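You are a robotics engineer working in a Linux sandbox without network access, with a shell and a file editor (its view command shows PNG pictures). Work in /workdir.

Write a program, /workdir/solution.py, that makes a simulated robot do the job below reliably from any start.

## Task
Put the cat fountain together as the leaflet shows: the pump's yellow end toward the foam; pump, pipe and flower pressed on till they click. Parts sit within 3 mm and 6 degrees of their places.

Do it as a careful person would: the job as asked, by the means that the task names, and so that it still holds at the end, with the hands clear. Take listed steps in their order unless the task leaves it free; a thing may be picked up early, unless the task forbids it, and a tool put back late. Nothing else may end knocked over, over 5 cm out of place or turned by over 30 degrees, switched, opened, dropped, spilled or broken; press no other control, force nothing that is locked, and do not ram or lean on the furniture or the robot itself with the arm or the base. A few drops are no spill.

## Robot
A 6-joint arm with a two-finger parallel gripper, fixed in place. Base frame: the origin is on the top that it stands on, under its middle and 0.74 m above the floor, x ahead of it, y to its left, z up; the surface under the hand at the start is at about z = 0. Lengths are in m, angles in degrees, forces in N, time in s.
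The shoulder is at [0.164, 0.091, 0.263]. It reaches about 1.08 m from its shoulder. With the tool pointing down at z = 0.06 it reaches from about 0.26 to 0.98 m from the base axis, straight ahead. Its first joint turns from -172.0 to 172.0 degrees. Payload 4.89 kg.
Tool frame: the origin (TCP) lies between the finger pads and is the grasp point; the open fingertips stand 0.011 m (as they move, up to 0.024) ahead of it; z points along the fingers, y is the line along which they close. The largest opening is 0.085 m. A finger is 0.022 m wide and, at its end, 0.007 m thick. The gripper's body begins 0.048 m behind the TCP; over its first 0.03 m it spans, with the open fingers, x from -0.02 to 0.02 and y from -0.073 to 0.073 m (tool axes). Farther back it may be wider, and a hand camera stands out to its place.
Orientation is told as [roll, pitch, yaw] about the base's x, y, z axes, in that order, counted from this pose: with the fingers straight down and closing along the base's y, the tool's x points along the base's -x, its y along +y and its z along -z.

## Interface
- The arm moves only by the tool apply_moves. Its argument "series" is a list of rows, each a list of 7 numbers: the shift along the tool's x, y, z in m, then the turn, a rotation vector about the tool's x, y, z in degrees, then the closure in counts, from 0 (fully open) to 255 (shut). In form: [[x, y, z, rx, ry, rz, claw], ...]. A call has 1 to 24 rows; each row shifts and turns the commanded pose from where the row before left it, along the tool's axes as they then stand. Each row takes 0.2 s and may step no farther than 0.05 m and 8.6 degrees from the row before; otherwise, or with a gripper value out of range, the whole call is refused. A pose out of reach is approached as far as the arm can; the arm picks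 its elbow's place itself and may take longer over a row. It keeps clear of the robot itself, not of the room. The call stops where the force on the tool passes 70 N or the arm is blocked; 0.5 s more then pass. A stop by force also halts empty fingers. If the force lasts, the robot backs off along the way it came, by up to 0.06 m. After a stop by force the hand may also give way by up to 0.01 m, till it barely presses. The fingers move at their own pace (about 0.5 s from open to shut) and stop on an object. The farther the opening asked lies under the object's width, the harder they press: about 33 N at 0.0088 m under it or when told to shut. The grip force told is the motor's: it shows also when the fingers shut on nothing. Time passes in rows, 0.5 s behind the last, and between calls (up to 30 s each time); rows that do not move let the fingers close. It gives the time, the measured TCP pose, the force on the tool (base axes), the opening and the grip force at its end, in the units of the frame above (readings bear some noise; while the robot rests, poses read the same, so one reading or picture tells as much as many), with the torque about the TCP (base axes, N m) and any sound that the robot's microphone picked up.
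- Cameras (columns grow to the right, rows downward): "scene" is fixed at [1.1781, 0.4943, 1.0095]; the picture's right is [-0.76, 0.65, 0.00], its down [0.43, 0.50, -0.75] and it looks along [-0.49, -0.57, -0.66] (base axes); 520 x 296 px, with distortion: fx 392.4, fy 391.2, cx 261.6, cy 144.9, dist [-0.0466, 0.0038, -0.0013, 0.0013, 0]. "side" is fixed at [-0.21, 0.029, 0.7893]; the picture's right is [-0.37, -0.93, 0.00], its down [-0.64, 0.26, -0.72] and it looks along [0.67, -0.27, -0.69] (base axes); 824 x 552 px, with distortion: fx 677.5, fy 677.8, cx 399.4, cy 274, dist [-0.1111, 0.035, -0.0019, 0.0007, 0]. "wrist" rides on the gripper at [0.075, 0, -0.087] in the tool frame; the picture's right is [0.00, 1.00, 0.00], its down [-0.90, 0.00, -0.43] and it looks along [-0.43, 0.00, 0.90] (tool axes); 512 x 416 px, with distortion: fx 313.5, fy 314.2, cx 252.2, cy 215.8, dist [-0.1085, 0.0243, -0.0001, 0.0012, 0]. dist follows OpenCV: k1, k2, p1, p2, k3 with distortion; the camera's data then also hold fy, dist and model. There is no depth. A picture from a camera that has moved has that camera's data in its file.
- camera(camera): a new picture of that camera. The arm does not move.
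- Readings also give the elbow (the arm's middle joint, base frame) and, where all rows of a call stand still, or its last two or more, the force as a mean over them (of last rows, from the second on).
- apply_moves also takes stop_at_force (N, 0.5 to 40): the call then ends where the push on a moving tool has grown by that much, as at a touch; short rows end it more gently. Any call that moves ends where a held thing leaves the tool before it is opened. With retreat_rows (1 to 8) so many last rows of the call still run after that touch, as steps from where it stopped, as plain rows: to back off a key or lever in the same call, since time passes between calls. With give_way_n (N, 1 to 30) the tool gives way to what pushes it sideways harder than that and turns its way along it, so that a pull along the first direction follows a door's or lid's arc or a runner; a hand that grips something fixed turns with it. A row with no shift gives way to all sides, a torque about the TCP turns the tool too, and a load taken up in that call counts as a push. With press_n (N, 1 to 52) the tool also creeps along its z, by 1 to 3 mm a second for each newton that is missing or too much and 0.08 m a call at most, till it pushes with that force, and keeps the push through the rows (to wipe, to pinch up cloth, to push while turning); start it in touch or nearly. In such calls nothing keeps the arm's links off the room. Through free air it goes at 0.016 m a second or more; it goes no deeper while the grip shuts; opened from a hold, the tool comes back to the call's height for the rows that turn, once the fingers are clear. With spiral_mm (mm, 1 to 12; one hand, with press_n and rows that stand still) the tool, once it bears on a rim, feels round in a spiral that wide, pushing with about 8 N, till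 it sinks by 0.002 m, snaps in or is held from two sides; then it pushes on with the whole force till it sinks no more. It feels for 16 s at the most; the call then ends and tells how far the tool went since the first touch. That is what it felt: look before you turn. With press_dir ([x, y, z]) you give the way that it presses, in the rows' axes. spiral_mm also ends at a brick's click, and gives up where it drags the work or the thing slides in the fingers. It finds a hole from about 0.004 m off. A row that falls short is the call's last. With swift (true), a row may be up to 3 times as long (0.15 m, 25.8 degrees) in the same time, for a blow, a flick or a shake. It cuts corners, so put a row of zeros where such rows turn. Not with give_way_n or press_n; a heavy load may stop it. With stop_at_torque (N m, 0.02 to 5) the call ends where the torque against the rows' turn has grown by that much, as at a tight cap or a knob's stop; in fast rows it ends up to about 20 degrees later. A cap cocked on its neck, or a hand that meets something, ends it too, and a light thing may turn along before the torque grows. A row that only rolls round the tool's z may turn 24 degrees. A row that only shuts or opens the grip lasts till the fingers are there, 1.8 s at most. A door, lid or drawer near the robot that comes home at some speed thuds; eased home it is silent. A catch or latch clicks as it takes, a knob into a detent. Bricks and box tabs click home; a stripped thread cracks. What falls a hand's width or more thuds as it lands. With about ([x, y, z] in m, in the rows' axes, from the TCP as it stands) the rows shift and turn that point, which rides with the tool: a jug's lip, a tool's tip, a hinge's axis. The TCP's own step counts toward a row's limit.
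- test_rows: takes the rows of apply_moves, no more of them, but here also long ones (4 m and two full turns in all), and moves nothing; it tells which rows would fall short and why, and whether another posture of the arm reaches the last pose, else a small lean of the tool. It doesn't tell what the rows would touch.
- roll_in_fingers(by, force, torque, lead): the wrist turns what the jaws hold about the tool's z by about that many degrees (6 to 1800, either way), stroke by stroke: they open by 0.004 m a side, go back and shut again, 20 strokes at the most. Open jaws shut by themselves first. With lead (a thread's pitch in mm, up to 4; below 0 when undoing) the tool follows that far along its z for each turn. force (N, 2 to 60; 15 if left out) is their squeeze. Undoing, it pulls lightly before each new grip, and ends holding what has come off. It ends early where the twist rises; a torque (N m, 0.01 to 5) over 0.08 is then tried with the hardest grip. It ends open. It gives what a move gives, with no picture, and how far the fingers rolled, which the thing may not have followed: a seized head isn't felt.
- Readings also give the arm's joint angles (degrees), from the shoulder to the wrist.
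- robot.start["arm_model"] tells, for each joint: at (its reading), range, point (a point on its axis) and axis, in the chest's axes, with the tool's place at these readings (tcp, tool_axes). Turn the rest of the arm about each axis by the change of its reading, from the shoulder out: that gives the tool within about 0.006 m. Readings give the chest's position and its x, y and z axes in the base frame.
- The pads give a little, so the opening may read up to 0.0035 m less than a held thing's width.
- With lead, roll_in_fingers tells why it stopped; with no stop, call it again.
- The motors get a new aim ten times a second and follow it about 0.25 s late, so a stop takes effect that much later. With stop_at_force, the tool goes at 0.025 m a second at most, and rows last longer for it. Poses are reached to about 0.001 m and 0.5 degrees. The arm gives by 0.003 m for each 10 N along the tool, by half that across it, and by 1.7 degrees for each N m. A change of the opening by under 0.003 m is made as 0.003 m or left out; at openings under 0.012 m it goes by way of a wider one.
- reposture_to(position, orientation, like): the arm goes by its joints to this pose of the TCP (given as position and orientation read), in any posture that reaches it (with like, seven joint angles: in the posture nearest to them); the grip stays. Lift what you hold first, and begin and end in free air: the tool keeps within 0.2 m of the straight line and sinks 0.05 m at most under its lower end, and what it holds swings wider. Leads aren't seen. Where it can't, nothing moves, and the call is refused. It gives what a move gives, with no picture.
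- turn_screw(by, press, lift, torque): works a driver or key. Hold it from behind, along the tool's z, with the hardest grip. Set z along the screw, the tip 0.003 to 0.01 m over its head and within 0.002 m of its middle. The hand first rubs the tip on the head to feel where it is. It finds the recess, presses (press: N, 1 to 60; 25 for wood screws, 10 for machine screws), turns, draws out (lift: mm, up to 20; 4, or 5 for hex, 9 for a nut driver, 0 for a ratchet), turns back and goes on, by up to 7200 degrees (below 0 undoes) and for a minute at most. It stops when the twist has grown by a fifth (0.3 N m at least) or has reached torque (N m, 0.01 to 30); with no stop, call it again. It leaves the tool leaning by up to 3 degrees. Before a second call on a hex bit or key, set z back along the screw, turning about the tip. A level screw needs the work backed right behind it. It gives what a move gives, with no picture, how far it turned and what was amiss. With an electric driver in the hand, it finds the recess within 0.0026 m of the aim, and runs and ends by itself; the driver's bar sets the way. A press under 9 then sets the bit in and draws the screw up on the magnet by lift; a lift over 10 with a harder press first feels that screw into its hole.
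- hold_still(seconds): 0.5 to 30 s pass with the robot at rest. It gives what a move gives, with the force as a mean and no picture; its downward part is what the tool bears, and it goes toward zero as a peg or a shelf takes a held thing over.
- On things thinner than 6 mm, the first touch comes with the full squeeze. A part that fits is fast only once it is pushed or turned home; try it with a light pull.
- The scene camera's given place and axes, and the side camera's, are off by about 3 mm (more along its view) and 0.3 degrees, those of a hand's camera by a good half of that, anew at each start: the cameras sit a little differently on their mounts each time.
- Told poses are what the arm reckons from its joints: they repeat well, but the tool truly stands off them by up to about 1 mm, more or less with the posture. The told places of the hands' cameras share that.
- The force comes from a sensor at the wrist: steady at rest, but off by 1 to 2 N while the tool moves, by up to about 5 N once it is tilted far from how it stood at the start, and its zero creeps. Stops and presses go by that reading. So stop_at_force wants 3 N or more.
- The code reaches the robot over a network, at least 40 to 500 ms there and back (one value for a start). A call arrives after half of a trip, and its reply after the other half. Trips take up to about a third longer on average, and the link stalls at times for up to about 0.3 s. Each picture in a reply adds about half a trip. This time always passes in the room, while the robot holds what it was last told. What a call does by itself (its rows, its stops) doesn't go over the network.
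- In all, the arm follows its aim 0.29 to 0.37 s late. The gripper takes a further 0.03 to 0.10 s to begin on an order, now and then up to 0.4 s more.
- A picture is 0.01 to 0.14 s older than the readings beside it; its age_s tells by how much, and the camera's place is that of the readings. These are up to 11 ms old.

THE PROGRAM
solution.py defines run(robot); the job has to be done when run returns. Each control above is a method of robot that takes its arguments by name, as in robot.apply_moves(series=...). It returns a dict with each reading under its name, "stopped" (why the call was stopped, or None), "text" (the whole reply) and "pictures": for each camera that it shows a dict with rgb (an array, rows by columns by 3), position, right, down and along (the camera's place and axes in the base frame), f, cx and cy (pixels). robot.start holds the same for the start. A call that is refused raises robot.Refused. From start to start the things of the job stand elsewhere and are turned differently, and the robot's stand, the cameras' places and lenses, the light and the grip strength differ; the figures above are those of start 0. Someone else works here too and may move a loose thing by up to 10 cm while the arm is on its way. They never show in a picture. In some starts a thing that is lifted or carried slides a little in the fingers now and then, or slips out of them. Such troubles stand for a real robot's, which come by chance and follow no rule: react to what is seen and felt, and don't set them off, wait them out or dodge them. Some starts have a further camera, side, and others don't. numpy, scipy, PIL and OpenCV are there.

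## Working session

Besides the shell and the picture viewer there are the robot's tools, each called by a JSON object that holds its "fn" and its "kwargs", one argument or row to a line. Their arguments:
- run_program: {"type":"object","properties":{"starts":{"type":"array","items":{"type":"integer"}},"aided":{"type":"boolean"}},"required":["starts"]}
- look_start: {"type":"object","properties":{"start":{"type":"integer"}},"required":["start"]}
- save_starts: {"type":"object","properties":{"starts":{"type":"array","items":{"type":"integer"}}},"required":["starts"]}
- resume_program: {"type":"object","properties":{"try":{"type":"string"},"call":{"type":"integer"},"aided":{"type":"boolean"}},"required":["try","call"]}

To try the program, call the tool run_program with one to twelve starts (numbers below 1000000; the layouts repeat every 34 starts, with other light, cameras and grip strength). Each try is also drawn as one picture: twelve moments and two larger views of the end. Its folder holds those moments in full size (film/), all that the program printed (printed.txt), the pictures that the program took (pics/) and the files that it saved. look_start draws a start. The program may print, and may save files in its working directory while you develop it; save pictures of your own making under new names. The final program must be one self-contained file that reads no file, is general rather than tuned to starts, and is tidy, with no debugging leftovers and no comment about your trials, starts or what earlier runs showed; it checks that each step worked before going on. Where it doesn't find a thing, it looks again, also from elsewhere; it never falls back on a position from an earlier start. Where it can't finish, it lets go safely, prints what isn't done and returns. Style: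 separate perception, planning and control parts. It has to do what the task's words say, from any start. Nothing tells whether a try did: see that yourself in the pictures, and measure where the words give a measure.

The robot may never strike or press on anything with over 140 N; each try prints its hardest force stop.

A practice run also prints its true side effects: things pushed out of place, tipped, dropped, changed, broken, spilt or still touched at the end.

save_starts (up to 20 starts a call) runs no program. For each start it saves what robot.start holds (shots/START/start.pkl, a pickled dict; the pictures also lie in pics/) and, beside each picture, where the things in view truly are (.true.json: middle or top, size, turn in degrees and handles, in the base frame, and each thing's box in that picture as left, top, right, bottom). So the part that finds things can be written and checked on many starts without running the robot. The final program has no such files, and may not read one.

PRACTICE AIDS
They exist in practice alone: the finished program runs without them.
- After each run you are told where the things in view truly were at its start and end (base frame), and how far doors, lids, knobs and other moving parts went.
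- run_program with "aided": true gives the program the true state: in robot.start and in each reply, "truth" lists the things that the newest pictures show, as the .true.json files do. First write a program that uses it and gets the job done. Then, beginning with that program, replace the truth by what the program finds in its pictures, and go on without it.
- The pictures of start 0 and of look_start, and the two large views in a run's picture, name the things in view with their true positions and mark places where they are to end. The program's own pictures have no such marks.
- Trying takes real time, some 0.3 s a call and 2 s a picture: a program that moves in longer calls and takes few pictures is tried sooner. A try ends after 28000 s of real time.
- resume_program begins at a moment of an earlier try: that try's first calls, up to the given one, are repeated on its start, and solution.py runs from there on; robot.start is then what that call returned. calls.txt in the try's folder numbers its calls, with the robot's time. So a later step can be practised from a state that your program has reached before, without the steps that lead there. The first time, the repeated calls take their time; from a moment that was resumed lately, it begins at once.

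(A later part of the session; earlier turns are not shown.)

```bash
cd /workdir/dev; cat src/a4b_eye.py
```

```text
# ======================================================================================
# Perception: the record of the room
# ======================================================================================

class Room:
    """What is known of the things on the table, and of the one in the hand."""

    def __init__(self, bowl, leaflet):
        self.bowl, self.leaflet = bowl, leaflet
        self.loose, self.seated = [], {}
        self.held, self.hold = None, None
        self.fallen = set()
        self.berth = 0.012  # the extra distance that is kept from the leaflet

    def rests(self, kind):
        """The ways in which a kind may lie now."""
        return kind.rests + (kind.tumbles if kind in self.fallen else [])

    def fountain(self):
        return [self.bowl] + list(self.seated.values())

    def move_fountain(self, bowl_pose):
        before, self.bowl.pose = inverse(self.bowl.pose), levelled(bowl_pose)
        for thing in self.seated.values():
            thing.pose = self.bowl.pose @ before @ thing.pose

    def seat(self, step):
        """Where a step's part belongs: square with the bowl, and centred by the part that takes it."""
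        seat = self.bowl.pose @ step.seat
        for base in STEPS:
            if base.name == step.base:
                seat[:2, 3] = (self.seated[base.name].pose @ inverse(base.seat) @ step.seat)[:2, 3]
        return seat

    def is_seat(self, step, where):
        """Whether a step's part at this pose is in its place, or only lacks the press that makes it click."""
        error = inverse(nearest_variant(step.kind, self.bowl.pose @ step.seat, where)) @ where
        points = outline_points(step.kind)
        rise = (moved(error, points) - points)[:, 2].max()
        return (np.linalg.norm(error[:2, 3]) < 0.0028 and turn_between(error, np.eye(4)) < 5
                and rise < (0.0045 if step.kind.knob else 0.0035))

    def missing(self):
        """The kinds of the parts whose places are not known."""
        kinds = [step.kind for step in STEPS if step.name not in self.seated]
        for thing in self.loose + ([self.held] if self.held else []):
            kinds.remove(thing.kind)
        return kinds

    def fixtures(self):
        """The leaflet, the wall behind it and the wall of the corner to its left."""
        walls = Solid.box((-3, 0.08, 0), (3, 1, 3)), Solid.box((-3, -3, 0), (-0.72, 1, 3))
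        return ([solid.at(self.leaflet.pose, self.berth) for solid in LEAFLET.shape.solids]
                + [wall.at(self.leaflet.pose) for wall in walls])

    def obstacles(self, but=None):
        solids = self.fixtures() + [solid for thing in self.fountain() if thing is not but for solid in thing.solids()]
        return solids + [solid.at(thing.pose, 0.004) for thing in self.loose if thing is not but
                         for solid in thing.kind.shape.solids]

    def screens(self, but=None):
        """The solids that can hide something."""
        things = [self.leaflet] + self.fountain() + self.loose + ([self.held] if self.held else [])
        stand = [solid.at(np.eye(4), 0.005) for solid in STAND]
        return stand + [solid for thing in things if thing is not but for solid in thing.solids()]

    def cells(self, size):
        """Points of the table in front of the leaflet, as far as the arm reaches."""
        grid = np.array(list(itertools.product(np.arange(-0.56, 0.57, size), np.arange(-0.7, 0.01, size), [0.0])))
        grid = moved(self.leaflet.pose, grid)
        radius = np.linalg.norm(grid[:, :2] - SHOULDER[:2], axis=1)
        return grid[(radius > 0.17) & (radius < 1.08)]

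    def spots(self):
        """Places to put a part down: well inside the table."""
        cells = self.cells(0.05)
        x, y, _ = moved(inverse(self.leaflet.pose), cells).T
        return cells[(np.abs(x) < 0.34) & (y > -0.61) & (y < -0.15), :2]

    def has_space_for(self, thing, but=None):
        """Whether a thing could lie there: on the table, and not where another one is."""
        x, y = (inverse(self.leaflet.pose) @ thing.pose)[:2, 3]
        footprint = moved(thing.pose, outline_points(thing.kind))[:, :2]
        footprint += 0.003 * unit(thing.middle()[:2] - footprint)  # it may touch another
        points = np.array([(*point, z, 0.0) for point in footprint for z in (0.002, 0.006)])
        others = [solid for other in self.fountain() + self.loose if other is not but for solid in other.solids()]
        return abs(x) < 0.65 and -0.8 < y < 0.08 and Bodies(STAND + others).gap(points) > -0.0015

    def gap_round(self, thing):
        """How near a part is to the nearest other known thing; below zero if it would lie in it."""
        points = moved(thing.pose, outline_points(thing.kind))
        others = [solid for other in self.fountain() + self.loose if other is not thing for solid in other.solids()]
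        return Bodies(others).gap(np.c_[points, np.zeros(len(points))])

    def could_be_missing(self, sightings):
        """Those of some (score, thing) pairs that may show a missing part, the best first."""
        for score, thing in sorted(sightings, key=lambda sighting: -sighting[0]):
            if score > 0.7 * thing.kind.plain and thing.kind in self.missing() and self.has_space_for(thing):
                yield score, thing

    def admit(self, sightings, margin):
        """Records the best sightings of the missing parts, as far as they are plain by this margin."""
        for score, thing in self.could_be_missing(sightings):
            if score > thing.kind.plain + margin:
                self.loose.append(thing)

    def hunches(self, sightings):
        """A few faint sightings that are worth a closer look."""
        things = []
        for _, thing in self.could_be_missing(sightings):
            if not any(map(thing.is_like, things)):
                things.append(thing)
        return things[:5]


def find_landmarks(views):
    """The bowl and the leaflet that stands behind it, as things; None if either does not show."""
    bowls = [found for view in views for found in Overhead(view, (0.3, 0.0), 1.0, 0.004, STAND).find(BOWL)]
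    bowl = max(bowls, key=lambda found: found.score, default=Found(np.eye(4), 0.0))
    leaflet = Found(np.eye(4), 0.0)
    for view in views:
        for found in Overhead(view, bowl.pose[:2, 3], 0.9, 0.008).find(LEAFLET, 10):
            x, y = (inverse(found.pose) @ bowl.pose)[:2, 3]
            if abs(x) < 0.5 and -0.7 < y < -0.12 and inverse(found.pose)[1, 3] < -0.25 and found.score > leaflet.score:
                leaflet = found
    log("landmarks", bowl.score, leaflet.score, off_truth(BOWL, bowl.pose))  #dev
    if bowl.score < 0.22 or leaflet.score < 0.3:
        return None
    return Thing(BOWL, levelled(bowl.pose)), Thing(LEAFLET, levelled(leaflet.pose))


def calibrate(views, thing, solids):
    """How the hand camera's place is to be corrected, and a thing's pose, from views all round the thing."""
    def sight(view):
        return Sight(view, thing.kind.shape,
                     lambda x: inverse(view.camera @ nudge(x[3:])) @ thing.pose @ flat_pose(*x[:3]),
                     view.blockers(solids))

    fit = fit_edges([sight(view) for view in views], (0.003, 0.003, 1.5, 0.002, 0.002, 0.003, 0.2, 0.2, 0.2), 12.0)
    return nudge(fit.x[3:]), Found(thing.pose @ flat_pose(*fit.x[:3]), fit.score)


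def measure_leaflet(views, room):
    """The leaflet's pose from pictures that each show a piece of its outline."""
    def sight(view):
        return Sight(view, LEAFLET.shape, lambda x: inverse(view.camera) @ room.leaflet.pose @ flat_pose(*x),
                     view.blockers(room.screens(room.leaflet)))

    fit = fit_edges([sight(view) for view in views], (0.01, 0.01, 1.0), 24.0, 1.5)
    log("leaflet", fit.x * (1e3, 1e3, 1), fit.score, fit.count)  #dev
    return room.leaflet.pose @ flat_pose(*fit.x) if fit.score > 0.6 and fit.count > 30 else room.leaflet.pose


def spot_parts(view, room, centre):
    """Sightings of the missing parts round a point, as (score, thing) pairs."""
    overhead = Overhead(view, centre, 0.45, 0.002, room.screens())
    sightings = [(found.score, Thing(kind, found.pose)) for kind in set(room.missing())
                 for found in overhead.find(kind, 4, room.rests(kind))]
    log("spot", [(t.kind.name, round(float(s), 2), off_truth(t.kind, t.pose)) for s, t in sightings if s > 0.75 * t.kind.plain])  #dev
    return sightings


def unexplained(view, room):
    """The view without those edges of the known things that show, so that they cannot pass for a missing part's."""
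    sights = [Sight(view, thing.kind.shape, lambda x, thing=thing: inverse(view.camera) @ thing.pose,
                    view.blockers(room.screens(thing))) for thing in room.fountain() + room.loose]
    scan = EdgeScan(sights, np.zeros(1), np.ones(1), 2.5)
    return view.without(scan.points[ndimage.binary_opening(scan.peaks.max(axis=1) > 0.4, np.ones(5))])


def contradiction(view, shape, where):
    """How many explained edges show where the shape would hide them, for each edge of its own."""
    place = inverse(view.camera) @ where
    behind = view.explained + 0.012 * unit(view.explained)
    hidden = np.any([solid.at(place, -0.002).hides(behind) for solid in shape.solids], axis=0)
    return hidden.sum() / max(1, len(shape.visible(place)[0]))


def spot_perched(view, room, kind, centre, half_width):
    """Sightings of a fallen part on or against another thing, as (score, thing) pairs."""
    cell = 0.003 if kind.large else 0.002
    searches = [(Overhead(view, centre, half_width, cell, STAND + room.leaflet.solids()), 0.006)]
    if kind.radius > 0.09 or "filter holder" in room.seated:
        searches.append((Overhead(view, room.bowl.pose[:2, 3], 0.12 + kind.radius, cell), 0.06))
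    things = [Thing(kind, guess, perched=True) for overhead, height in searches
              for rest in room.rests(kind) + kind.leans
              for guess in overhead.candidates(kind.anywhere, raised(rest, height), 3)]
    things = [thing for thing in things if room.gap_round(thing) < 0.02]
    rough = sorted((measure_perched([view], room, thing, restarts=False) for thing in things), key=lambda f: -f.score)
    found = [measure_perched([view], room, Thing(kind, where)) for where, _ in rough[:5]]
    log("perched", [(round(float(s), 2), off_truth(kind, p), round(p[2, 3] * 1e3), round(angle_between(p[:3, 2], Z))) for p, s in found if s > 0.15])  #dev
    return [(score, Thing(kind, where, perched=True)) for where, score in found]


def settle_perched(views, room, sightings):
    """The thing that some sightings show, going by pictures from several sides; None if they come to nothing."""
    guesses = [guess for _, guess in sorted(sightings, key=lambda sighting: -sighting[0])[:10]]
    fits = sorted((measure_perched(views, room, guess) for guess in guesses), key=lambda found: -found.score)
    log("examined", [(round(float(s), 2), off_truth(guesses[0].kind, p), round(p[2, 3] * 1e3), round(angle_between(p[:3, 2], Z)), round(room.gap_round(Thing(guesses[0].kind, p)) * 1e3)) for p, s in fits[:5]])  #dev
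    things = [Thing(guesses[0].kind, where, perched=True) for where, score in fits if score > 0.3]
    return next((thing for thing in things if -0.005 < room.gap_round(thing) < 0.02), None)


def measure_perched(views, room, thing, doubt=0.016, restarts=True):
    """As measure_askew, but the score also counts the colours, and what the part shows and hides."""
    shape, screens = thing.kind.anywhere.shape, [solid.at(shift(z=-doubt / 2)) for solid in room.screens(thing)]
    where, score = measure_askew(views, thing, screens, doubt, restarts)
    return Found(where, score * np.mean([plainness(view, shape, where, screens)
                                         / (1 + 8 * contradiction(view, shape, where)) for view in views]))


def measure_lying(view, room, thing):
    """A loose part's pose from a close picture. Nearby fits compete, as it may have been nudged or turned."""
    if thing.perched:
        log("lying perched", measure_perched([view], room, thing, 0.006).score, off_truth(thing.kind, measure_perched([view], room, thing, 0.006).pose))  #dev
        return measure_perched([view], room, thing, 0.006)
    kind, screens = thing.kind, room.screens(thing)
    best = recognise(view, kind.shape, thing.pose, LYING, screens)
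    rests = room.rests(kind) if best.score < 0.5 or kind in room.fallen else [kind.rest_like(thing.pose)]
    for found in Overhead(view, thing.pose[:2, 3], 0.16, 0.0015, screens).find(kind, 3, rests):
        possible = distance(found.pose, thing.pose) < 0.13 and room.has_space_for(Thing(kind, found.pose), thing)
        if possible and found.score > best.score + 0.05:
            upright = abs(found.pose[2, 2]) > 0.99
            best = found._replace(pose=nearest_variant(kind, found.pose, thing.pose)) if upright else found
    log("lying", kind.name, best.score, off_truth(kind, best.pose), distance(best.pose, thing.pose) * 1e3)  #dev
    return best


def measure_held(view, room, expected):
    """The pose of the part in the fingers, and whether it has slid from where it is expected.

    Depth is hard to see, so each freer account has to earn its freedom by a better fit.
    """
    thing, closing = room.held, view.tool[:3, 1]
    shape = thing.kind.shape
    if thing.kind.soft:
        across = abs(closing @ expected[:3, 1]) > 0.7
        shape = foam_shape(width=view.opening) if across else foam_shape(thickness=view.opening)
    level = unit(cross(closing, -Z))
    pads = moved(view.tool, (0.0, 0.0, tip_reach(room.hold.width) - PAD))
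    pivot = pose(np.column_stack([level, closing, cross(level, closing)]), pads)
    swing = 0.03 if thing.kind.large else 0.08
    accounts = (((0.001, 0.0007, 0.0004, 0.3, 0.6, 0.6), 9.0, 0.0),      # held fast
                ((0.0007, 0.0007, 0.0004, 0.3, 4.0, 0.6), 24.0, swing),  # swung about the line of the jaws
                ((0.0007, 0.0007, 0.0004, 0.3, 0.6, 5.0), 20.0, 0.06),   # twisted about the vertical
                ((0.0007, 0.0007, 0.005, 0.4, 1.0, 4.0), 30.0, 0.07),    # sagged under its weight
                ((0.004, 0.001, 0.005, 1.5, 8.0, 4.0), 30.0, 0.15))      # pushed askew
    screens = room.screens(thing)
    fits = [refit(view, shape, expected, sigma, screens, pivot, reach, 1.6) for sigma, reach, _ in accounts]
    best = int(np.argmax([found.score - handicap for found, (*_, handicap) in zip(fits, accounts)]))
    if fits[best].score < 0.35:
        guesses = [pivot @ turn(Y, angle) @ inverse(pivot) @ expected for angle in range(-90, 91, 10)]
        sigma = (0.004, 0.0007, 0.004, 0.4, 4.0, 1.0)
        swung = max((refit(view, shape, guess, sigma, screens, pivot, 30.0, 1.6) for guess in guesses),
                    key=lambda found: found.score * share_seen(view, shape, found.pose, screens))
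        log("far swing", swung.score, fits[best].score, (inverse(pivot) @ swung.pose @ inverse(expected) @ pivot)[:3, 3] * 1e3, rotation_vector(inverse(pivot) @ swung.pose @ inverse(expected) @ pivot))  #dev
        if swung.score > max(0.35, fits[best].score + 0.15):
            return swung, True
    c = inverse(pivot) @ fits[best].pose @ inverse(expected) @ pivot  #dev
    log("held", thing.kind.name, ["fast", "slid-swung", "slid-twist", "slid-sag", "slid-free"][best], c[:3, 3] * 1e3, rotation_vector(c), np.array([f.score for f in fits]))  #dev
    return fits[best], best > 0


def measure_fountain(view, room, guess, rough=False):
    """The bowl's pose, judged by all that is in it too; None where too little of it shows.

    A mere strip of the rim tells little, so it only trims the guess, unless that is rough.
    """
    before = inverse(view.camera) @ guess
    change = guess @ inverse(room.bowl.pose)

    def sight(thing):
        after = inverse(room.bowl.pose) @ thing.pose
        others = [solid.at(change) for other in room.fountain() if other is not thing for solid in other.solids()]
        others += room.held.solids() if room.held else []
        return Sight(view, thing.kind.shape, lambda x: before @ flat_pose(*x) @ after, view.blockers(others))

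    sights = [sight(thing) for thing in room.fountain()]
    fit = fit_edges(sights, (0.0007, 0.0007, 0.3, 0.0003), 4.0)
    if rough or fit.count > 250:
        fit = fit_edges(sights, (0.003, 0.003, 1.5, 0.0003), 12.0)
    log("fountain", fit.x * [1e3, 1e3, 1, 1e3], fit.score, fit.count, off_truth(BOWL, guess @ flat_pose(*fit.x[:3])))  #dev
    return Found(guess @ flat_pose(*fit.x[:3]), fit.score) if fit.count >= 70 else None


def find_fountain(view, room):
    """The bowl's pose after it has been moved; None if it does not show."""
    cover = room.seated.get("dish", room.bowl)
    rest = shift(z=cover.pose[2, 3])
    overhead = Overhead(view, cover.pose[:2, 3], 0.25, 0.002, room.held.solids() if room.held else [])
    guesses = [levelled(guess) @ turn(Z, yaw) for guess in overhead.candidates(cover.kind, rest, 3) for yaw in (0, 180)]
    found = [measure_fountain(view, room, guess, True) for guess in guesses if turn_between(guess, room.bowl.pose) < 90]
    return max(filter(None, found), default=None,
               key=lambda sighting: sighting.score + 0.15 * (distance(sighting.pose, room.bowl.pose) < 0.008))


def measure_flat(view, room, thing, seat):
    """The pose of a part that lies flat on its seat."""
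    sigma = (0.0015, 0.0015, 0.0003, 0.1, 0.1, min(5.0, np.degrees(0.0025 / thing.kind.radius)))
    where, score = refit(view, thing.kind.shape, seat, sigma, room.screens(thing), reach=16.0, slack=1.3)
    return Found(raised(levelled(where), seat[2, 3]), score)


def measure_askew(views, thing, screens, doubt=0.006, restarts=True):
    """The pose of a part that may lean on something, with its edges up to about this far higher or lower."""
    pivot, lean = pose(position=thing.middle()), min(20.0, np.degrees(doubt / thing.kind.radius))
    level_axes = thing.pose[:3, np.argsort(np.abs(thing.pose[2, :3]))[:2]].T

    def fit_from(tilted):
        after = tilted @ inverse(pivot) @ thing.pose
        sights = [Sight(view, thing.kind.shape, lambda x, eye=inverse(view.camera): eye @ pivot @ nudge(x) @ after,
                        view.blockers(screens)) for view in views]
        fit = fit_edges(sights, (0.003, 0.003, doubt / 3, lean / 3, lean / 3, 4.0), 16.0, 1.3)
        return Found(pivot @ nudge(fit.x) @ after, fit.score)

    tilts = [np.eye(4)] + [turn(axis, angle) for axis in level_axes for angle in (lean, -lean) if restarts]
    return max(map(fit_from, tilts), key=lambda found: found.score)
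```

```bash
cd /workdir/dev; cat src/a5_plan.py src/a6_tasks.py
```

```text
# ======================================================================================
# Planning: the arm and the room
# ======================================================================================

SHOULDER = np.array([0.06, 0.0, 0.2631])
UPPER_ARM, FOREARM, SIDE_STEP, WRIST_LINK, HAND_LENGTH = 0.425, 0.392, 0.134, 0.1, 0.242
JOINTS_LOW = np.array([-168.0, -30.0, 10.0, -60.0, 20.0, -171.0])
JOINTS_HIGH = np.array([168.0, 108.0, 157.5, 268.0, 160.0, 171.0])
TABLE = Solid.box((-3, -3, -1), (3, 3, 0))
STAND = [Solid.box((-0.125, -0.22, 0.07), (0.148, 0.122, 0.1)), Solid.drum(0.12, 0.0, 0.07),
         Solid.drum(0.075, 0.1, 0.2).at(shift(0.06))]
POLE = Solid.drum(0.03, 0.1, 1.2).at(shift(-0.08, -0.168))
ROW_LENGTH, ROW_TURN = 0.04, 7.5


def cross(a, b):
    return np.array([a[1] * b[2] - a[2] * b[1], a[2] * b[0] - a[0] * b[2], a[0] * b[1] - a[1] * b[0]])


def joints_for(tool):
    """The elbow-up joint angles for a tool pose, or None."""
    ahead = tool[:3, 2]
    wrist = tool[:3, 3] - HAND_LENGTH * ahead - SHOULDER
    radius = np.hypot(wrist[0], wrist[1])
    if radius < SIDE_STEP + 0.01:
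        return None
    pan = np.arctan2(wrist[1], wrist[0]) - np.arcsin(SIDE_STEP / radius)
    out, side = np.array([np.cos(pan), np.sin(pan), 0.0]), np.array([-np.sin(pan), np.cos(pan), 0.0])
    link = unit(cross(ahead, side))
    far, high = (wrist - WRIST_LINK * link) @ out, wrist[2] - WRIST_LINK * link[2]
    cosine = (far ** 2 + high ** 2 - UPPER_ARM ** 2 - FOREARM ** 2) / (2 * UPPER_ARM * FOREARM)
    if abs(cosine) > 1:
        return None
    elbow = np.arccos(cosine)
    lift = np.arctan2(far, high) - np.arctan2(FOREARM * np.sin(elbow), UPPER_ARM + FOREARM * cosine)
    pitch = lift + elbow + np.pi / 2 - np.arctan2(link @ out, link[2])
    roll = np.arctan2(cross(tool[:3, 0], link) @ ahead, -link @ tool[:3, 0])
    return np.degrees([pan, lift, elbow, pitch, np.arccos(np.clip(ahead @ side, -1, 1)), roll])


def balls(start, end, radius, count):
    return np.c_[np.linspace(start, end, count), np.full(count, radius)]


def posture(joints):
    """The tool's pose, and the shoulder with the upper arm, the forearm and the wrist as balls."""
    pan, lift, elbow, pitch, swing, roll = np.radians(joints)
    out, side = np.array([np.cos(pan), np.sin(pan), 0.0]), np.array([-np.sin(pan), np.cos(pan), 0.0])
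    upper, lower, link = (out * np.sin(angle) + Z * np.cos(angle)
                          for angle in (lift, lift + elbow, lift + elbow + np.pi / 2 - pitch))
    bend = SHOULDER + UPPER_ARM * upper
    end = bend + FOREARM * lower
    wrist = end + SIDE_STEP * side + WRIST_LINK * link
    ahead = side * np.cos(swing) + cross(side, link) * np.sin(swing)
    x = -link * np.cos(roll) - cross(ahead, link) * np.sin(roll)
    tool = pose(np.column_stack([x, cross(ahead, x), ahead]), wrist + HAND_LENGTH * ahead)
    near = np.vstack([balls(SHOULDER, SHOULDER + 0.16 * side, 0.06, 4), balls(SHOULDER - 0.1 * Z, SHOULDER, 0.06, 3),
                      balls(SHOULDER + 0.138 * side, bend + 0.138 * side, 0.052, 9)])
    middle = np.vstack([balls(bend, bend + 0.138 * side, 0.06, 4),
                        balls(bend + 0.015 * side, end + 0.015 * side, 0.076, 9)])
    far = np.vstack([balls(end - 0.013 * side, end + 0.127 * side, 0.042, 4),
                     balls(wrist - 0.11 * link, wrist + 0.01 * link, 0.042, 4),
                     balls(wrist - 0.02 * ahead, wrist + 0.07 * ahead, 0.042, 3)])
    return tool, near, middle, far


class Bodies:
    """Many solids, to be measured against many balls at once."""

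    def __init__(self, solids):
        self.normals = np.vstack([solid.normals for solid in solids])
        self.offsets = np.concatenate([solid.offsets for solid in solids])
        self.firsts = np.cumsum([0] + [len(solid.offsets) for solid in solids[:-1]])

    def gap(self, rows):
        gaps = np.maximum.reduceat(self.normals @ rows[:, :3].T - self.offsets[:, None], self.firsts)
        return float((gaps.min(axis=0) - rows[:, 3]).min())


def rows_between(start, goal, length=ROW_LENGTH):
    return max(distance(start, goal) / length, turn_between(start, goal) / ROW_TURN)


def straight(start, goal, length=ROW_LENGTH):
    """Poses along the straight line to the goal, one for each row."""
    count = max(1, int(np.ceil(rows_between(start, goal, length))))
    return [between(start, goal, (index + 1) / count) for index in range(count)]


class Space:
    """Where the hand can be among some solids, at one opening and with what it holds."""

    STAND, POLE = Bodies(STAND), Bodies([POLE])

    def __init__(self, solids, opening, load=np.zeros((0, 3))):
        self.room = Bodies([TABLE] + solids)
        self.hand = np.vstack([hand_balls(opening), np.c_[load, np.zeros(len(load))]])

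    def clearance(self, tool):
        """The gap to the room; below zero also where the arm cannot take this pose."""
        joints = joints_for(tool)
        if joints is None:
            return -1.0
        slack = 0.02 * min((joints - JOINTS_LOW).min(), (JOINTS_HIGH - joints).min())
        _, near, middle, far = posture(joints)
        hand = np.c_[moved(tool, self.hand[:, :3]), self.hand[:, 3]]
        outer = np.vstack([hand, far])
        own = min((spatial.distance.cdist(outer[:, :3], near[:, :3]) - outer[:, 3:] - near[:, 3]).min(),
                  self.STAND.gap(np.vstack([outer, middle])), self.POLE.gap(np.vstack([outer, middle, near])))
        thick = hand[:, 3] > 0
        return min(slack, 5 * (own - 0.014), self.room.gap(hand[~thick]),
                   self.room.gap(np.vstack([hand[thick], far, middle])) - 0.008)

    def least_clearance(self, start, goal):
        least = self.clearance(start)
        for tool in straight(start, goal, 0.012):
            if least < 0:
                break
            least = min(least, self.clearance(tool))
        return least

    def _sweep(self, first, last, needed):
        """The poses of a move by the joints, one for each row, or None if it comes too close."""
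        rough = [posture(joints)[0] for joints in np.linspace(first, last, 9)]
        rows = 8 * max(rows_between(a, b) for a, b in zip(rough, rough[1:]))
        tools = [posture(joints)[0] for joints in np.linspace(first, last, 2 * int(rows + 1) + 1)[1:]]
        if all(self.clearance(tool) >= needed(tool) for tool in tools[3::4] + tools):
            return tools[1::2]
        return None

    def route(self, start, goal):
        """A clear way to the goal, as direct as may be, or None."""
        return self._route(start, goal, 0.025) or self._route(start, goal, 0.008)

    def _route(self, start, goal, margin):
        ends = [(end, self.clearance(end) - 0.002) for end in (start, goal)]
        if ends[0][1] < -0.9 or ends[1][1] < -0.002:
            return None

        def needed(tool):
            return min([margin] + [gap + 0.15 * distance(tool, end) for end, gap in ends])

        stops = [start, goal] + [via for via in detours(start) + detours(goal) if self.clearance(via) >= needed(via)]
        joints = [joints_for(stop) for stop in stops]
        lengths = np.array([[0.02 + distance(a, b) + turn_between(a, b) / 900 for a in stops] for b in stops])
        sweeps = {}
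        while True:
            before = csgraph.dijkstra(lengths, indices=0, return_predecessors=True)[1]
            if before[1] < 0:
                return None
            legs = [(before[1], 1)]
            while legs[0][0] != 0:
                legs.insert(0, (before[legs[0][0]], legs[0][0]))
            for a, b in legs:
                sweeps[a, b] = sweeps.get((a, b)) or self._sweep(joints[a], joints[b], needed)
                if not sweeps[a, b]:
                    lengths[a, b] = 0
                    break
            else:
                return [tool for leg in legs for tool in sweeps[leg]]


def detours(tool):
    """Poses by which to leave or reach a tight one: higher up, farther back, aside, or upright at an easy radius."""
    vias = [raised(tool, height) for height in (0.04, 0.09, 0.15)] + [tool @ shift(z=-back) for back in (0.05, 0.12)]
    vias += [shift(x, y, z) @ tool for x, y in circle(0.07, 6) for z in (0.01, 0.05)]
    joints = joints_for(tool)
    for lift, elbow in ((10.0, 122.0), (0.0, 112.0), (25.0, 85.0)):
        vias.append(posture([np.clip(joints[0], -90, 90), lift, elbow, lift + elbow, 90.0, joints[5]])[0])
    return vias


# ======================================================================================
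# Planning: holds, stopovers and viewpoints
# ======================================================================================

BACK_OFF, STEEPEST = 0.04, 66.0
Grip = namedtuple("Grip", "cost opening")
Transfer = namedtuple("Transfer", "cost hold target opening")


def tilt(tool):
    return angle_between(tool[:3, 2], -Z)


def lifted(tool):
    """Just clear of the table, and back the way that the hand came."""
    return raised(tool, 0.012) @ shift(z=-0.02)


def hover_height(kind, seat):
    """How far over its seat a part is measured before it goes in."""
    return max(kind.entry + 0.025, 0.095 - seat[2, 3])


def rise_from(room, thing):
    """How far a part has to go straight up to be out of the bowl; None for one on the table."""
    inside = (np.abs((inverse(room.bowl.pose) @ thing.pose)[:2, 3]) < (0.1, 0.075)).all()
    return hover_height(thing.kind, thing.pose) if inside else None


class Site:
    """A part at one pose among other solids: how the hand can take it there, or leave it."""

    def __init__(self, kind, where, solids, rise=None, spares=(0.018, 0.012, 0.007), open_side=np.zeros(3)):
        self.where, self.rise, self.spares, self.open_side = where, rise, spares, open_side
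        self.solids, self.own = solids, Thing(kind, where).solids()
        self.spaces, self.grips = {}, {}
        self.banned = []  # tool poses that have failed

    def _fits(self, hold, opening):
        tool = self.where @ hold.tool
        if any(turn_between(tool, other) < 12 and distance(tool, other) < 0.011 for other in self.banned):
            return False
        if opening not in self.spaces:
            self.spaces[opening] = Space(self.solids + self.own, opening), Space(self.solids, opening)
        beside, holding = self.spaces[opening]
        shut = tool @ shift(z=tip_reach(hold.width) - tip_reach(opening))
        return (beside.least_clearance(shut, tool @ shift(z=-BACK_OFF)) > 0.001
                and holding.least_clearance(tool, raised(tool, self.rise) if self.rise else lifted(tool)) > 0.001)

    def grip(self, hold):
        """The widest opening that fits for this hold and what it costs, or None."""
        if id(hold) not in self.grips:
            tool, grip = self.where @ hold.tool, None
            if tilt(tool) < STEEPEST and self._fits(hold, hold.width + self.spares[-1]):
                spare = next(spare for spare in self.spares if self._fits(hold, hold.width + spare))
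                _, _, elbow, _, _, roll = joints_for(tool)
                strain = max(0.0, 1 - elbow / 20) + 0.2 * (roll / 170) ** 4
                cost = (tilt(tool) / 45) ** 2 + 40 * (self.spares[0] - spare) + strain
                grip = Grip(cost + 0.3 * max(0.0, -tool[:3, 0] @ self.open_side), hold.width + spare)
            self.grips[id(hold)] = grip
        return self.grips[id(hold)]


def from_above(holds, poses):
    """The holds in which the hand comes from above on a part in one of these poses."""
    return [hold for hold in holds if any(tilt(where @ hold.tool) < STEEPEST for where in poses)]


def best_transfer(holds, source, targets, limit=np.inf):
    """The cheapest way to take a part from one site to one of some others, or None."""
    def least_cost(hold, site):
        return hold.cost + (tilt(source.where @ hold.tool) / 45) ** 2 + 1.5 * (tilt(site.where @ hold.tool) / 45) ** 2

    best = None
    for least, hold, site in sorted(((least_cost(hold, site), hold, site) for hold in holds for site in targets),
                                    key=lambda option: option[0]):
        if least >= (best.cost if best else limit):
            break
        take = source.grip(hold)
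        leave = take and site.grip(hold)
        if leave:
            swing = abs(joints_for(source.where @ hold.tool)[5] - joints_for(site.where @ hold.tool)[5])
            cost = hold.cost + take.cost + 1.5 * leave.cost + swing / 900
            if cost < (best.cost if best else limit):
                best = Transfer(cost, hold, site.where, take.opening)
    return best


def stopovers(kind, rest, source, solids, spots):
    """Sites on the bare table where a part can be put down in this rest pose, the handiest first."""
    room = Bodies(solids + STAND)
    points = outline_points(kind)
    places = []
    for spot, yaw in itertools.product(spots, range(0, 360, 30)):
        where = flat_pose(*spot, yaw) @ rest
        gap = room.gap(np.c_[moved(where, points), np.zeros(len(points))])
        if gap > 0.02:
            awkward = abs(np.linalg.norm(spot - SHOULDER[:2]) - 0.55)
            places.append((distance(source, where) + 2 * awkward - 3 * min(gap, 0.08), len(places), where))
    return [Site(kind, where, solids, spares=(0.012, 0.007)) for *_, where in sorted(places)]


def resting_sites(room, kind, place):
    """Sites to put a part down: this place if it is a free one on the table, then others near it, then any rest."""
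    rest, solids = kind.rest_like(place), room.obstacles()
    if abs(place[2, 3] - rest[2, 3]) < 0.0025 and room.has_space_for(Thing(kind, place)):
        yield Site(kind, place, solids, spares=(0.012, 0.007))
    for rest in [rest] + kind.rests + kind.tumbles:
        yield from stopovers(kind, rest, place, solids, room.spots())


def seat_site(room, step, where, solids):
    """A seat as a site. The camera sees it best from the side away from the bowl's middle."""
    outward = unit(room.bowl.pose[:3, :2] @ step.seat[:2, 3])
    return Site(step.kind, where, solids, hover_height(step.kind, where), (0.01, 0.006), outward)


def plan_transfer(room, thing, step, banned):
    """How to bring a part to its seat, and True; where no one hold does it well, to a stopover, and False."""
    kind, solids = thing.kind, room.obstacles(thing)
    source = Site(kind, thing.pose, solids, rise_from(room, thing))
    seats = [seat_site(room, step, where, solids) for where in variants(kind, room.seat(step))]
    for site in [source] + seats:
        site.banned = banned
    direct = best_transfer(kind.holds, source, seats)
    if direct and direct.cost < kind.fair_cost:
        return direct, True
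    takers = [hold for hold in kind.holds if source.grip(hold)]
    givers = [hold for hold in kind.holds if any(site.grip(hold) for site in seats)]
    sites = stopovers(kind, kind.rests[0], thing.pose, solids, room.spots())[:150] if takers and givers else []
    for site in sites:
        site.banned = banned
    setters = from_above(takers, kind.rests[:1])
    for limit, site in itertools.product((kind.fair_cost, direct.cost - 0.5 if direct else np.inf), sites):
        first = best_transfer(setters, source, [site])
        if first and best_transfer(givers, site, seats, limit):
            return first, False
    if sites and not direct:
        return plan_righting(kind, takers, source, seats + sites[:24], solids, room.spots()), False
    return direct, True


def plan_righting(kind, takers, source, goals, solids, spots):
    """A first move for a tumbled part: to more room, or half way over, so that the next one can set it upright."""
    for rest in [kind.rest_like(source.where)] + kind.tumbles:
        setters = from_above(takers, variants(kind, rest))
        righters = from_above(from_above(kind.holds, [rest]), kind.rests)
        for site in stopovers(kind, rest, source.where, solids, spots)[:60] if setters and righters else []:
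            twins = [Site(kind, where, solids, spares=site.spares) for where in variants(kind, site.where)]
            first = best_transfer(setters, source, twins)
            if first and best_transfer(righters, site, goals):
                return first
    return None


def plan_clearing(room, thing):
    """A loose part that crowds this one, and how to move it aside; None and None if there is none to move."""
    points = moved(thing.pose, outline_points(thing.kind))
    gaps = {other: min(solid.gaps(points).min() for solid in other.solids())
            for other in room.loose if other is not thing}
    for other in sorted((other for other in gaps if gaps[other] < 0.035), key=gaps.get):
        kind, solids = other.kind, room.obstacles(other)
        spots = room.spots()
        spots = spots[np.linalg.norm(spots - thing.middle()[:2], axis=1) > thing.kind.radius + kind.radius + 0.06]
        sites = stopovers(kind, kind.rest_like(other.pose), other.pose, solids, spots)[:24]
        transfer = best_transfer(kind.holds, Site(kind, other.pose, solids), sites)
        if transfer:
            return other, transfer
    return None, None


def plan_lift(space, tool, rise):
    """The way up from a pick: out of the bowl, or, where there is room, above all that lies about."""
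    if rise:
        return straight(tool, raised(tool, rise), 0.006)
    tops = [raised(lifted(tool), height) for height in (0.045, 0.025)]
    top = next((top for top in tops if space.least_clearance(lifted(tool), top) > 0.004), None)
    way = straight(tool, raised(tool, 0.012), 0.006) + [lifted(tool)]
    return way if top is None else way + straight(lifted(tool), top, 0.025)


def plan_retreat(space, tool):
    """The way out of close quarters: back along the fingers, or upward where that is barred."""
    goals = [tool @ shift(z=-BACK_OFF), raised(tool, BACK_OFF), tool]
    return max(goals, key=lambda goal: min(space.clearance(goal), 0.002))


def plan_peek(space, kind, where, hold):
    """The tool's pose over the bowl. A part as wide as the bowl is held aside, so that the bowl still shows."""
    tool = where @ hold.tool
    camera = (hold.tool @ CAMERA_MOUNT)[:3, 3] * (1, 1, 0)
    overhang = (outline_points(kind) @ unit(camera)).max() - np.linalg.norm(camera)
    asides = [where @ shift(*(-unit(camera) * (gap + 0.8 * max(0.0, overhang)))) @ hold.tool
              for gap in (0.035, 0.016) if kind.radius > 0.09]
    return next((aside for aside in asides if space.least_clearance(aside, tool) > 0.003), tool)


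def plan_release(hold, sites):
    """The first of these sites at which a part held this way can be let go, and the opening for it."""
    for site in sites:
        grip = site.grip(hold)
        if grip:
            return site.where, grip.opening
    return None, None


def plan_press(room, thing):
    """The most upright pose in which the shut fingertips rest on a part's top, or None."""
    space = Space(room.obstacles(thing), 0.0)
    top = moved(thing.pose, (0.0, 0.0, thing.kind.knob))
    for lean in (0, 8, -8, 16, -16, 25, -25):
        tools = [flat_pose(*top[:2], yaw, top[2]) @ turn(Y, lean) @ POINTING_DOWN @ shift(z=-tip_reach(0.0))
                 for yaw in range(0, 360, 30)]
        tools = [tool for tool in tools if space.least_clearance(tool, raised(tool, 0.03)) > 0.003]
        if tools:
            return min(tools, key=lambda tool: abs(joints_for(tool)[5]))
    return None


def free_space(room, opening):
    """Where the hand can go, with what it holds."""
    if not room.held:
        return Space(room.obstacles(), opening)
    return Space(room.obstacles(), room.hold.width, moved(inverse(room.hold.tool), outline_points(room.held.kind)))


def viewpoints(room, space, tool, point, span, subject, unlike, slant):
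    """Tool poses whose camera sees a point from this far, the best first: near the tool, and unlike some others."""
    joints, screens, options = joints_for(tool), room.screens(subject), []
    patch = point + np.vstack([np.zeros(3), 0.035 * X, -0.035 * X, 0.035 * Y, -0.035 * Y])
    for yaw, lean in itertools.product(range(0, 360, 30), (0, 25, -20, 45)):
        gaze = flat_pose(*point[:2], yaw, point[2]) @ turn(Y, lean) @ POINTING_DOWN
        option = gaze @ inverse(CAMERA_MOUNT @ shift(z=span))
        if space.clearance(option) > 0.03:
            to_camera = inverse(option @ CAMERA_MOUNT)
            hidden = np.any([solid.at(to_camera).hides(moved(to_camera, patch)) for solid in screens], axis=0).mean()
            alike = sum(max(0.0, 100 - turn_between(option, other)) / 30 for other in unlike)
            cost = abs(lean - slant) / 60 + 5 * hidden + alike + np.abs(joints_for(option) - joints).max() / 200
            options.append((cost, len(options), option))
    return [option for *_, option in sorted(options)]


class Coverage:
    """Which parts of the table are still to be looked at, those near a point first."""

    def __init__(self, room, near, spread):
        self.room, self.cells = room, room.cells(0.04)
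        self.wanted = np.exp(-np.linalg.norm(self.cells[:, :2] - near[:2], axis=1) / spread)
        self.apart = spatial.distance.cdist(self.cells, self.cells)

    def next_point(self, span):
        """Where to look from this far, or None when all has been seen."""
        if (self.wanted > 0).mean() < 0.03:
            return None
        index = np.argmax(np.exp(-(2 * self.apart / span) ** 2) @ self.wanted * (0.3 + (self.wanted > 0)))
        self.wanted[self.apart[index] < 0.2 * span] = 0
        return self.cells[index] + 0.03 * Z

    def cover(self, view, span):
        seen = moved(inverse(view.camera), self.cells)
        screens = STAND + self.room.leaflet.solids() + (self.room.bowl.solids() if self.room.fallen else [])
        hidden = np.any([solid.hides(seen) for solid in view.blockers(screens)], axis=0)
        self.wanted[view.contains(view.pixels(seen), 35) & (seen[:, 2] < 1.45 * span) & ~hidden] = 0
```

```bash
cd /workdir/dev; cat src/a7_arm.py src/a8_scout.py
```

```text
# ======================================================================================
# Control: the arm
# ======================================================================================

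class Setback(Exception):
    """Something went wrong in a way that looking again may mend."""


class Blocked(Setback):
    """The hand does not get where it should, so it had better come another way."""


class Arm:
    """Moves the hand. Rows build on the commanded pose, so that is tracked here as the aim."""

    def __init__(self, robot):
        self.robot, self.claw = robot, 0
        self.clicks = self.pops = 0
        self._read(robot.start)
        self.aim = self.tool

    def _read(self, reply):
        rotation = Rotation.from_euler("xyz", reply["orientation"], degrees=True).as_matrix()
        self.tool = pose(rotation, reply["position"]) @ POINTING_DOWN
        self.opening, self.force = reply["grip_width"], np.array(reply["contact_force"])
        self.grip_force = reply["finger_force"]  #dev
        self.stopped = reply.get("stopped")
        self.clicks += bool(re.search("heard:.*(snap|click)", reply.get("text", "")))
        self.pops += bool(re.search("heard:.*pop", reply.get("text", "")))
        log_reply(self, reply)  #dev

    def _send(self, tools, **options):
        steps = [inverse(a) @ b for a, b in zip([self.aim] + tools, tools)]
        rows = [[*map(float, step[:3, 3]), *map(float, rotation_vector(step)), self.claw] for step in steps]
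        self._read(self.robot.apply_moves(series=rows, **options))
        self.aim = self.tool if self.stopped else tools[-1]

    def follow(self, tools):
        """Goes through free air, a row for each pose, and comes to rest."""
        tools = tools + tools[-1:]
        for first in range(0, len(tools), 24):
            self._send(tools[first:first + 24])
            if self.stopped or distance(self.aim, self.tool) > 0.008:
                self.aim = self.tool
                if "left the tool" in (self.stopped or ""):
                    raise Setback("the part has slipped on the way")
                raise Blocked(f"the arm stopped on its way ({self.stopped or 'it falls short'})")
        astray = distance(self.aim, self.tool) > 0.002 or turn_between(self.aim, self.tool) > 1
        self.aim = between(self.aim, self.tool, 1.0 if astray else 0.3)

    def move(self, goal, length=0.02):
        self.follow(straight(self.aim, goal, length))

    def feel(self, goal, force=4.0, length=0.003):
        """Goes straight toward the goal until it touches something; tells whether it did."""
        start = self.aim
        way = goal[:3, 3] - start[:3, 3]
        self._send(straight(start, goal, max(length, np.linalg.norm(way) / 23)), stop_at_force=force)
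        if self.stopped and "row's line" in self.stopped:
            self.aim = between(start, goal, (self.tool[:3, 3] - start[:3, 3]) @ way / (way @ way))
        if not self.stopped and distance(self.aim, self.tool) > 0.005:
            self.aim = self.tool
        return bool(self.stopped)

    def press_till_click(self, force, depth):
        """Pushes down step by step, up to this force and depth, and eases off.

        It ends at the first click, unless a joint has popped open that may need a click of its own.
        """
        start, clicks, top, rest = self.aim, self.clicks, self.tool[2, 3], self.force[2]
        for _ in range(12):
            self._send([raised(self.aim, -0.001), raised(self.aim, -0.002)])
            log("push", self.force, (top - self.tool[2, 3]) * 1e3)  #dev
            done = self.clicks > clicks and not self.pops
            sunk = top - self.tool[2, 3] > depth + 0.002 * self.pops
            if done or sunk or self.stopped or self.force[2] - rest > force:
                break
        self._send(straight(self.aim, self.tool if self.stopped else raised(start, self.tool[2, 3] - top), 0.004))

    def set_opening(self, opening, wait=True):
        self.claw = int(np.clip(round(255 * (1 - opening / WIDEST)), 0, 255))
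        if wait:
            self.wait()

    def wait(self):
        self._send([self.aim])

    def asked_opening(self):
        return WIDEST * (1 - self.claw / 255)


# ======================================================================================
# Control: looking
# ======================================================================================

CLEAR = 0.13  # the margin by which a sighting's score leaves no doubt


class Scout:
    """Carries the hand camera about, and keeps the record of the room up to date."""

    def __init__(self, robot, arm):
        self.robot, self.arm = robot, arm
        self.mount = inverse(arm.tool) @ told_camera(robot.start["pictures"]["wrist"])
        self.room = None
        self.phantoms = []
        self.leaflet_views = []

    def shoot(self):
        picture = self.robot.camera(camera="wrist")["pictures"]["wrist"]
        view = View(picture, self.arm.tool @ self.mount, self.arm.tool, self.arm.opening)
        if self.room and self.room.held:
            self.room.held.pose = self.arm.tool @ inverse(self.room.hold.tool)
        log_view(self, picture, view)  #dev
        return view

    def space(self):
        return free_space(self.room, self.arm.asked_opening())

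    def travel(self, goal):
        route = self.space().route(self.arm.aim, goal)
        if route is None:
            raise Blocked("there is no clear way")
        self.arm.follow(route)

    def look_at(self, point, span, subject=None, unlike=(), slant=10):
        """A picture of a point from about this far, or None if the camera cannot get there."""
        space = self.space()
        for scale in (1.0, 0.8, 1.25):
            for tool in viewpoints(self.room, space, self.arm.aim, point, scale * span, subject, unlike, slant)[:3]:
                route = space.route(self.arm.aim, tool)
                if route:
                    self.arm.follow(route)
                    return self.shoot()
        return None

    def find_room(self):
        """Finds the bowl and the leaflet by the fixed cameras, else by turning the hand where it is."""
        pictures = self.robot.start["pictures"]
        views = [View(picture, told_camera(picture)) for name, picture in pictures.items() if name != "wrist"]
        home = self.arm.aim
        for yaw in (0, 70, 140, -70, -140, None):
            landmarks = find_landmarks(views)
            if landmarks:
                self.room = Room(*landmarks)
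                return
            if yaw is not None and Space([], WIDEST).least_clearance(home, home @ turn(Z, yaw)) > 0:
                self.arm.move(home @ turn(Z, yaw))
                views.append(self.shoot())
                self.arm.move(home)
        raise Setback("the bowl and the leaflet were not found")

    def measure_bowl(self):
        """Looks at the empty bowl from several sides, which also tells how the camera sits on the hand."""
        room, views = self.room, []
        for span in (0.27, 0.22, 0.36, 0.19):
            centre = moved(room.bowl.pose, (0, 0, 0.04))
            view = self.look_at(centre, span, room.bowl, [view.tool for view in views])
            if view is None:
                raise Setback("the bowl cannot be looked at")
            found = Overhead(view, centre, 0.25, 0.002, room.screens(room.bowl)).find(BOWL)
            log("bowl", [round(float(f.score), 2) for f in found], found and off_truth(BOWL, found[0].pose))  #dev
            if found and found[0].score > 0.3:
                views = [other for other in views if distance(found[0].pose, room.bowl.pose) < 0.012] + [view]
                room.bowl.pose = levelled(found[0].pose)
        if len(views) < 2:
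            raise Setback("the bowl is not where it seemed to be")
        screens = room.screens(room.bowl)
        fits = [calibrate(views, Thing(BOWL, room.bowl.pose @ turn(Z, yaw)), screens) for yaw in (0, 180)]
        correction, found = max(fits, key=lambda fit: fit[1].score)
        log("mount", correction[:3, 3] * 1e3, rotation_vector(correction), [f[1].score for f in fits], off_truth(BOWL, found.pose))  #dev
        self.mount, room.bowl.pose = self.mount @ correction, found.pose

    def search(self, near, spread, lost=None):
        """Looks over the table, from a point outward, until a lost kind, or else all that is missing, is found."""
        room, known, sightings = self.room, list(self.room.loose), []

        def is_over(margin):
            room.loose = list(known)
            room.admit(sightings, margin)
            log("missing", [k.name for k in room.missing()], margin)  #dev
            return lost not in room.missing() if lost else not room.missing()

        def settles(view, point):
            room.loose = list(known)
            if lost:
                self.track_known(view)
            sightings.extend(self.weighed(spot_parts(view, room, point)))
            return is_over(CLEAR) or lost in room.fallen and self.find_perched(view, lost, point)

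        for span in (0.28,) if lost else (0.42, 0.28):
            coverage = Coverage(room, near, spread)
            while (point := coverage.next_point(span)) is not None:
                if view := self.look_at(point, span):
                    self.track_leaflet(view)
                    coverage.cover(view, span)
                    if settles(view, point):
                        return
            for hunch in room.hunches(sightings):
                if view := self.look_at(hunch.middle(), 0.2):
                    sightings[:] = [(score, thing) for score, thing in sightings if not thing.is_like(hunch)]
                    if settles(view, hunch.middle()):
                        return
            if is_over(0.0):
                return

    def find_perched(self, view, kind, point):
        """Follows up the best sighting of a fallen part on or against another thing; tells whether it was true."""
        room = self.room
        sightings = self.weighed(spot_perched(unexplained(view, room), room, kind, point, 0.25))
        score, thing = max(sightings, key=lambda sighting: sighting[0], default=(0.0, None))
        if score < 0.25:
            return False
        views = []
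        for _ in range(3):
            if view := self.look_at(thing.middle(), 0.2 + kind.radius, None, [other.tool for other in views], 25):
                self.track_known(view)
                views.append(unexplained(view, room))
                sightings += spot_perched(views[-1], room, kind, thing.middle(), 0.04 + kind.radius)
        found = settle_perched(views, room, sightings) if len(views) > 1 else None
        (room.loose if found else self.phantoms).append(found or thing)
        return bool(found)

    def weighed(self, sightings):
        """A sighting counts for less where an earlier one has come to nothing."""
        return [(score * 0.7 ** sum(map(thing.is_like, self.phantoms)), thing) for score, thing in sightings]

    def confirm(self, thing):
        """Measures a loose part from where the hand is, and tells whether it lies just as it did before."""
        before, found = thing.pose, measure_lying(self.shoot(), self.room, thing)
        if found.score < 0.85 * thing.kind.plain:
            self.room.loose.remove(thing)
            self.phantoms.append(thing)
            raise Setback("the part is not where it was seen")
        thing.pose = found.pose
        if distance(before, thing.pose) > 0.012 or turn_between(before, thing.pose) > 12:
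            raise Setback("the part has been moved")
        return distance(before, thing.pose) < 0.0025 and turn_between(before, thing.pose) < 3

    def track_known(self, view):
        """Follows the known things that show in a picture, as a falling part may have pushed them."""
        room = self.room
        for thing in room.loose:
            if share_seen(view, thing.kind.shape, thing.pose, room.screens(thing)) > 0.5:
                found = measure_lying(view, room, thing)
                if found.score > thing.kind.plain + (CLEAR if distance(found.pose, thing.pose) > 0.015 else 0.0):
                    thing.pose = found.pose
        if share_seen(view, BOWL.shape, room.bowl.pose, room.screens(room.bowl)) > 0.5:
            self.track_fountain(view)

    def track_leaflet(self, view):
        """Makes the leaflet's pose more exact with the first few pictures that show it."""
        if len(self.leaflet_views) < 5 and share_seen(view, LEAFLET.shape, self.room.leaflet.pose) > 0.1:
            self.leaflet_views.append(view)
            self.room.leaflet.pose = measure_leaflet(self.leaflet_views, self.room)

    def track_fountain(self, view, rough=False):
        """Follows the bowl in a picture, if it shows there; tells whether it stands where it stood."""
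        before, found = self.room.bowl.pose, measure_fountain(view, self.room, self.room.bowl.pose, rough)
        if found and found.score < 0.3:
            found = max(found, find_fountain(view, self.room) or found, key=lambda sighting: sighting.score)
            if found.score < 0.3:
                return False
        if found:
            self.room.move_fountain(found.pose)
        return distance(before, self.room.bowl.pose) < 0.008

    def review_fountain(self):
        """Looks at the bowl from farther off, and from other sides if need be."""
        room, tools = self.room, []
        for span in (0.26, 0.34, 0.42):
            view = self.look_at(moved(room.bowl.pose, (0, 0, 0.07)), span, room.bowl, tools)
            if view and (self.track_fountain(view) or self.track_fountain(view)):
                return view
            tools.append(self.arm.aim)
        raise Setback("the bowl was not found again")
```

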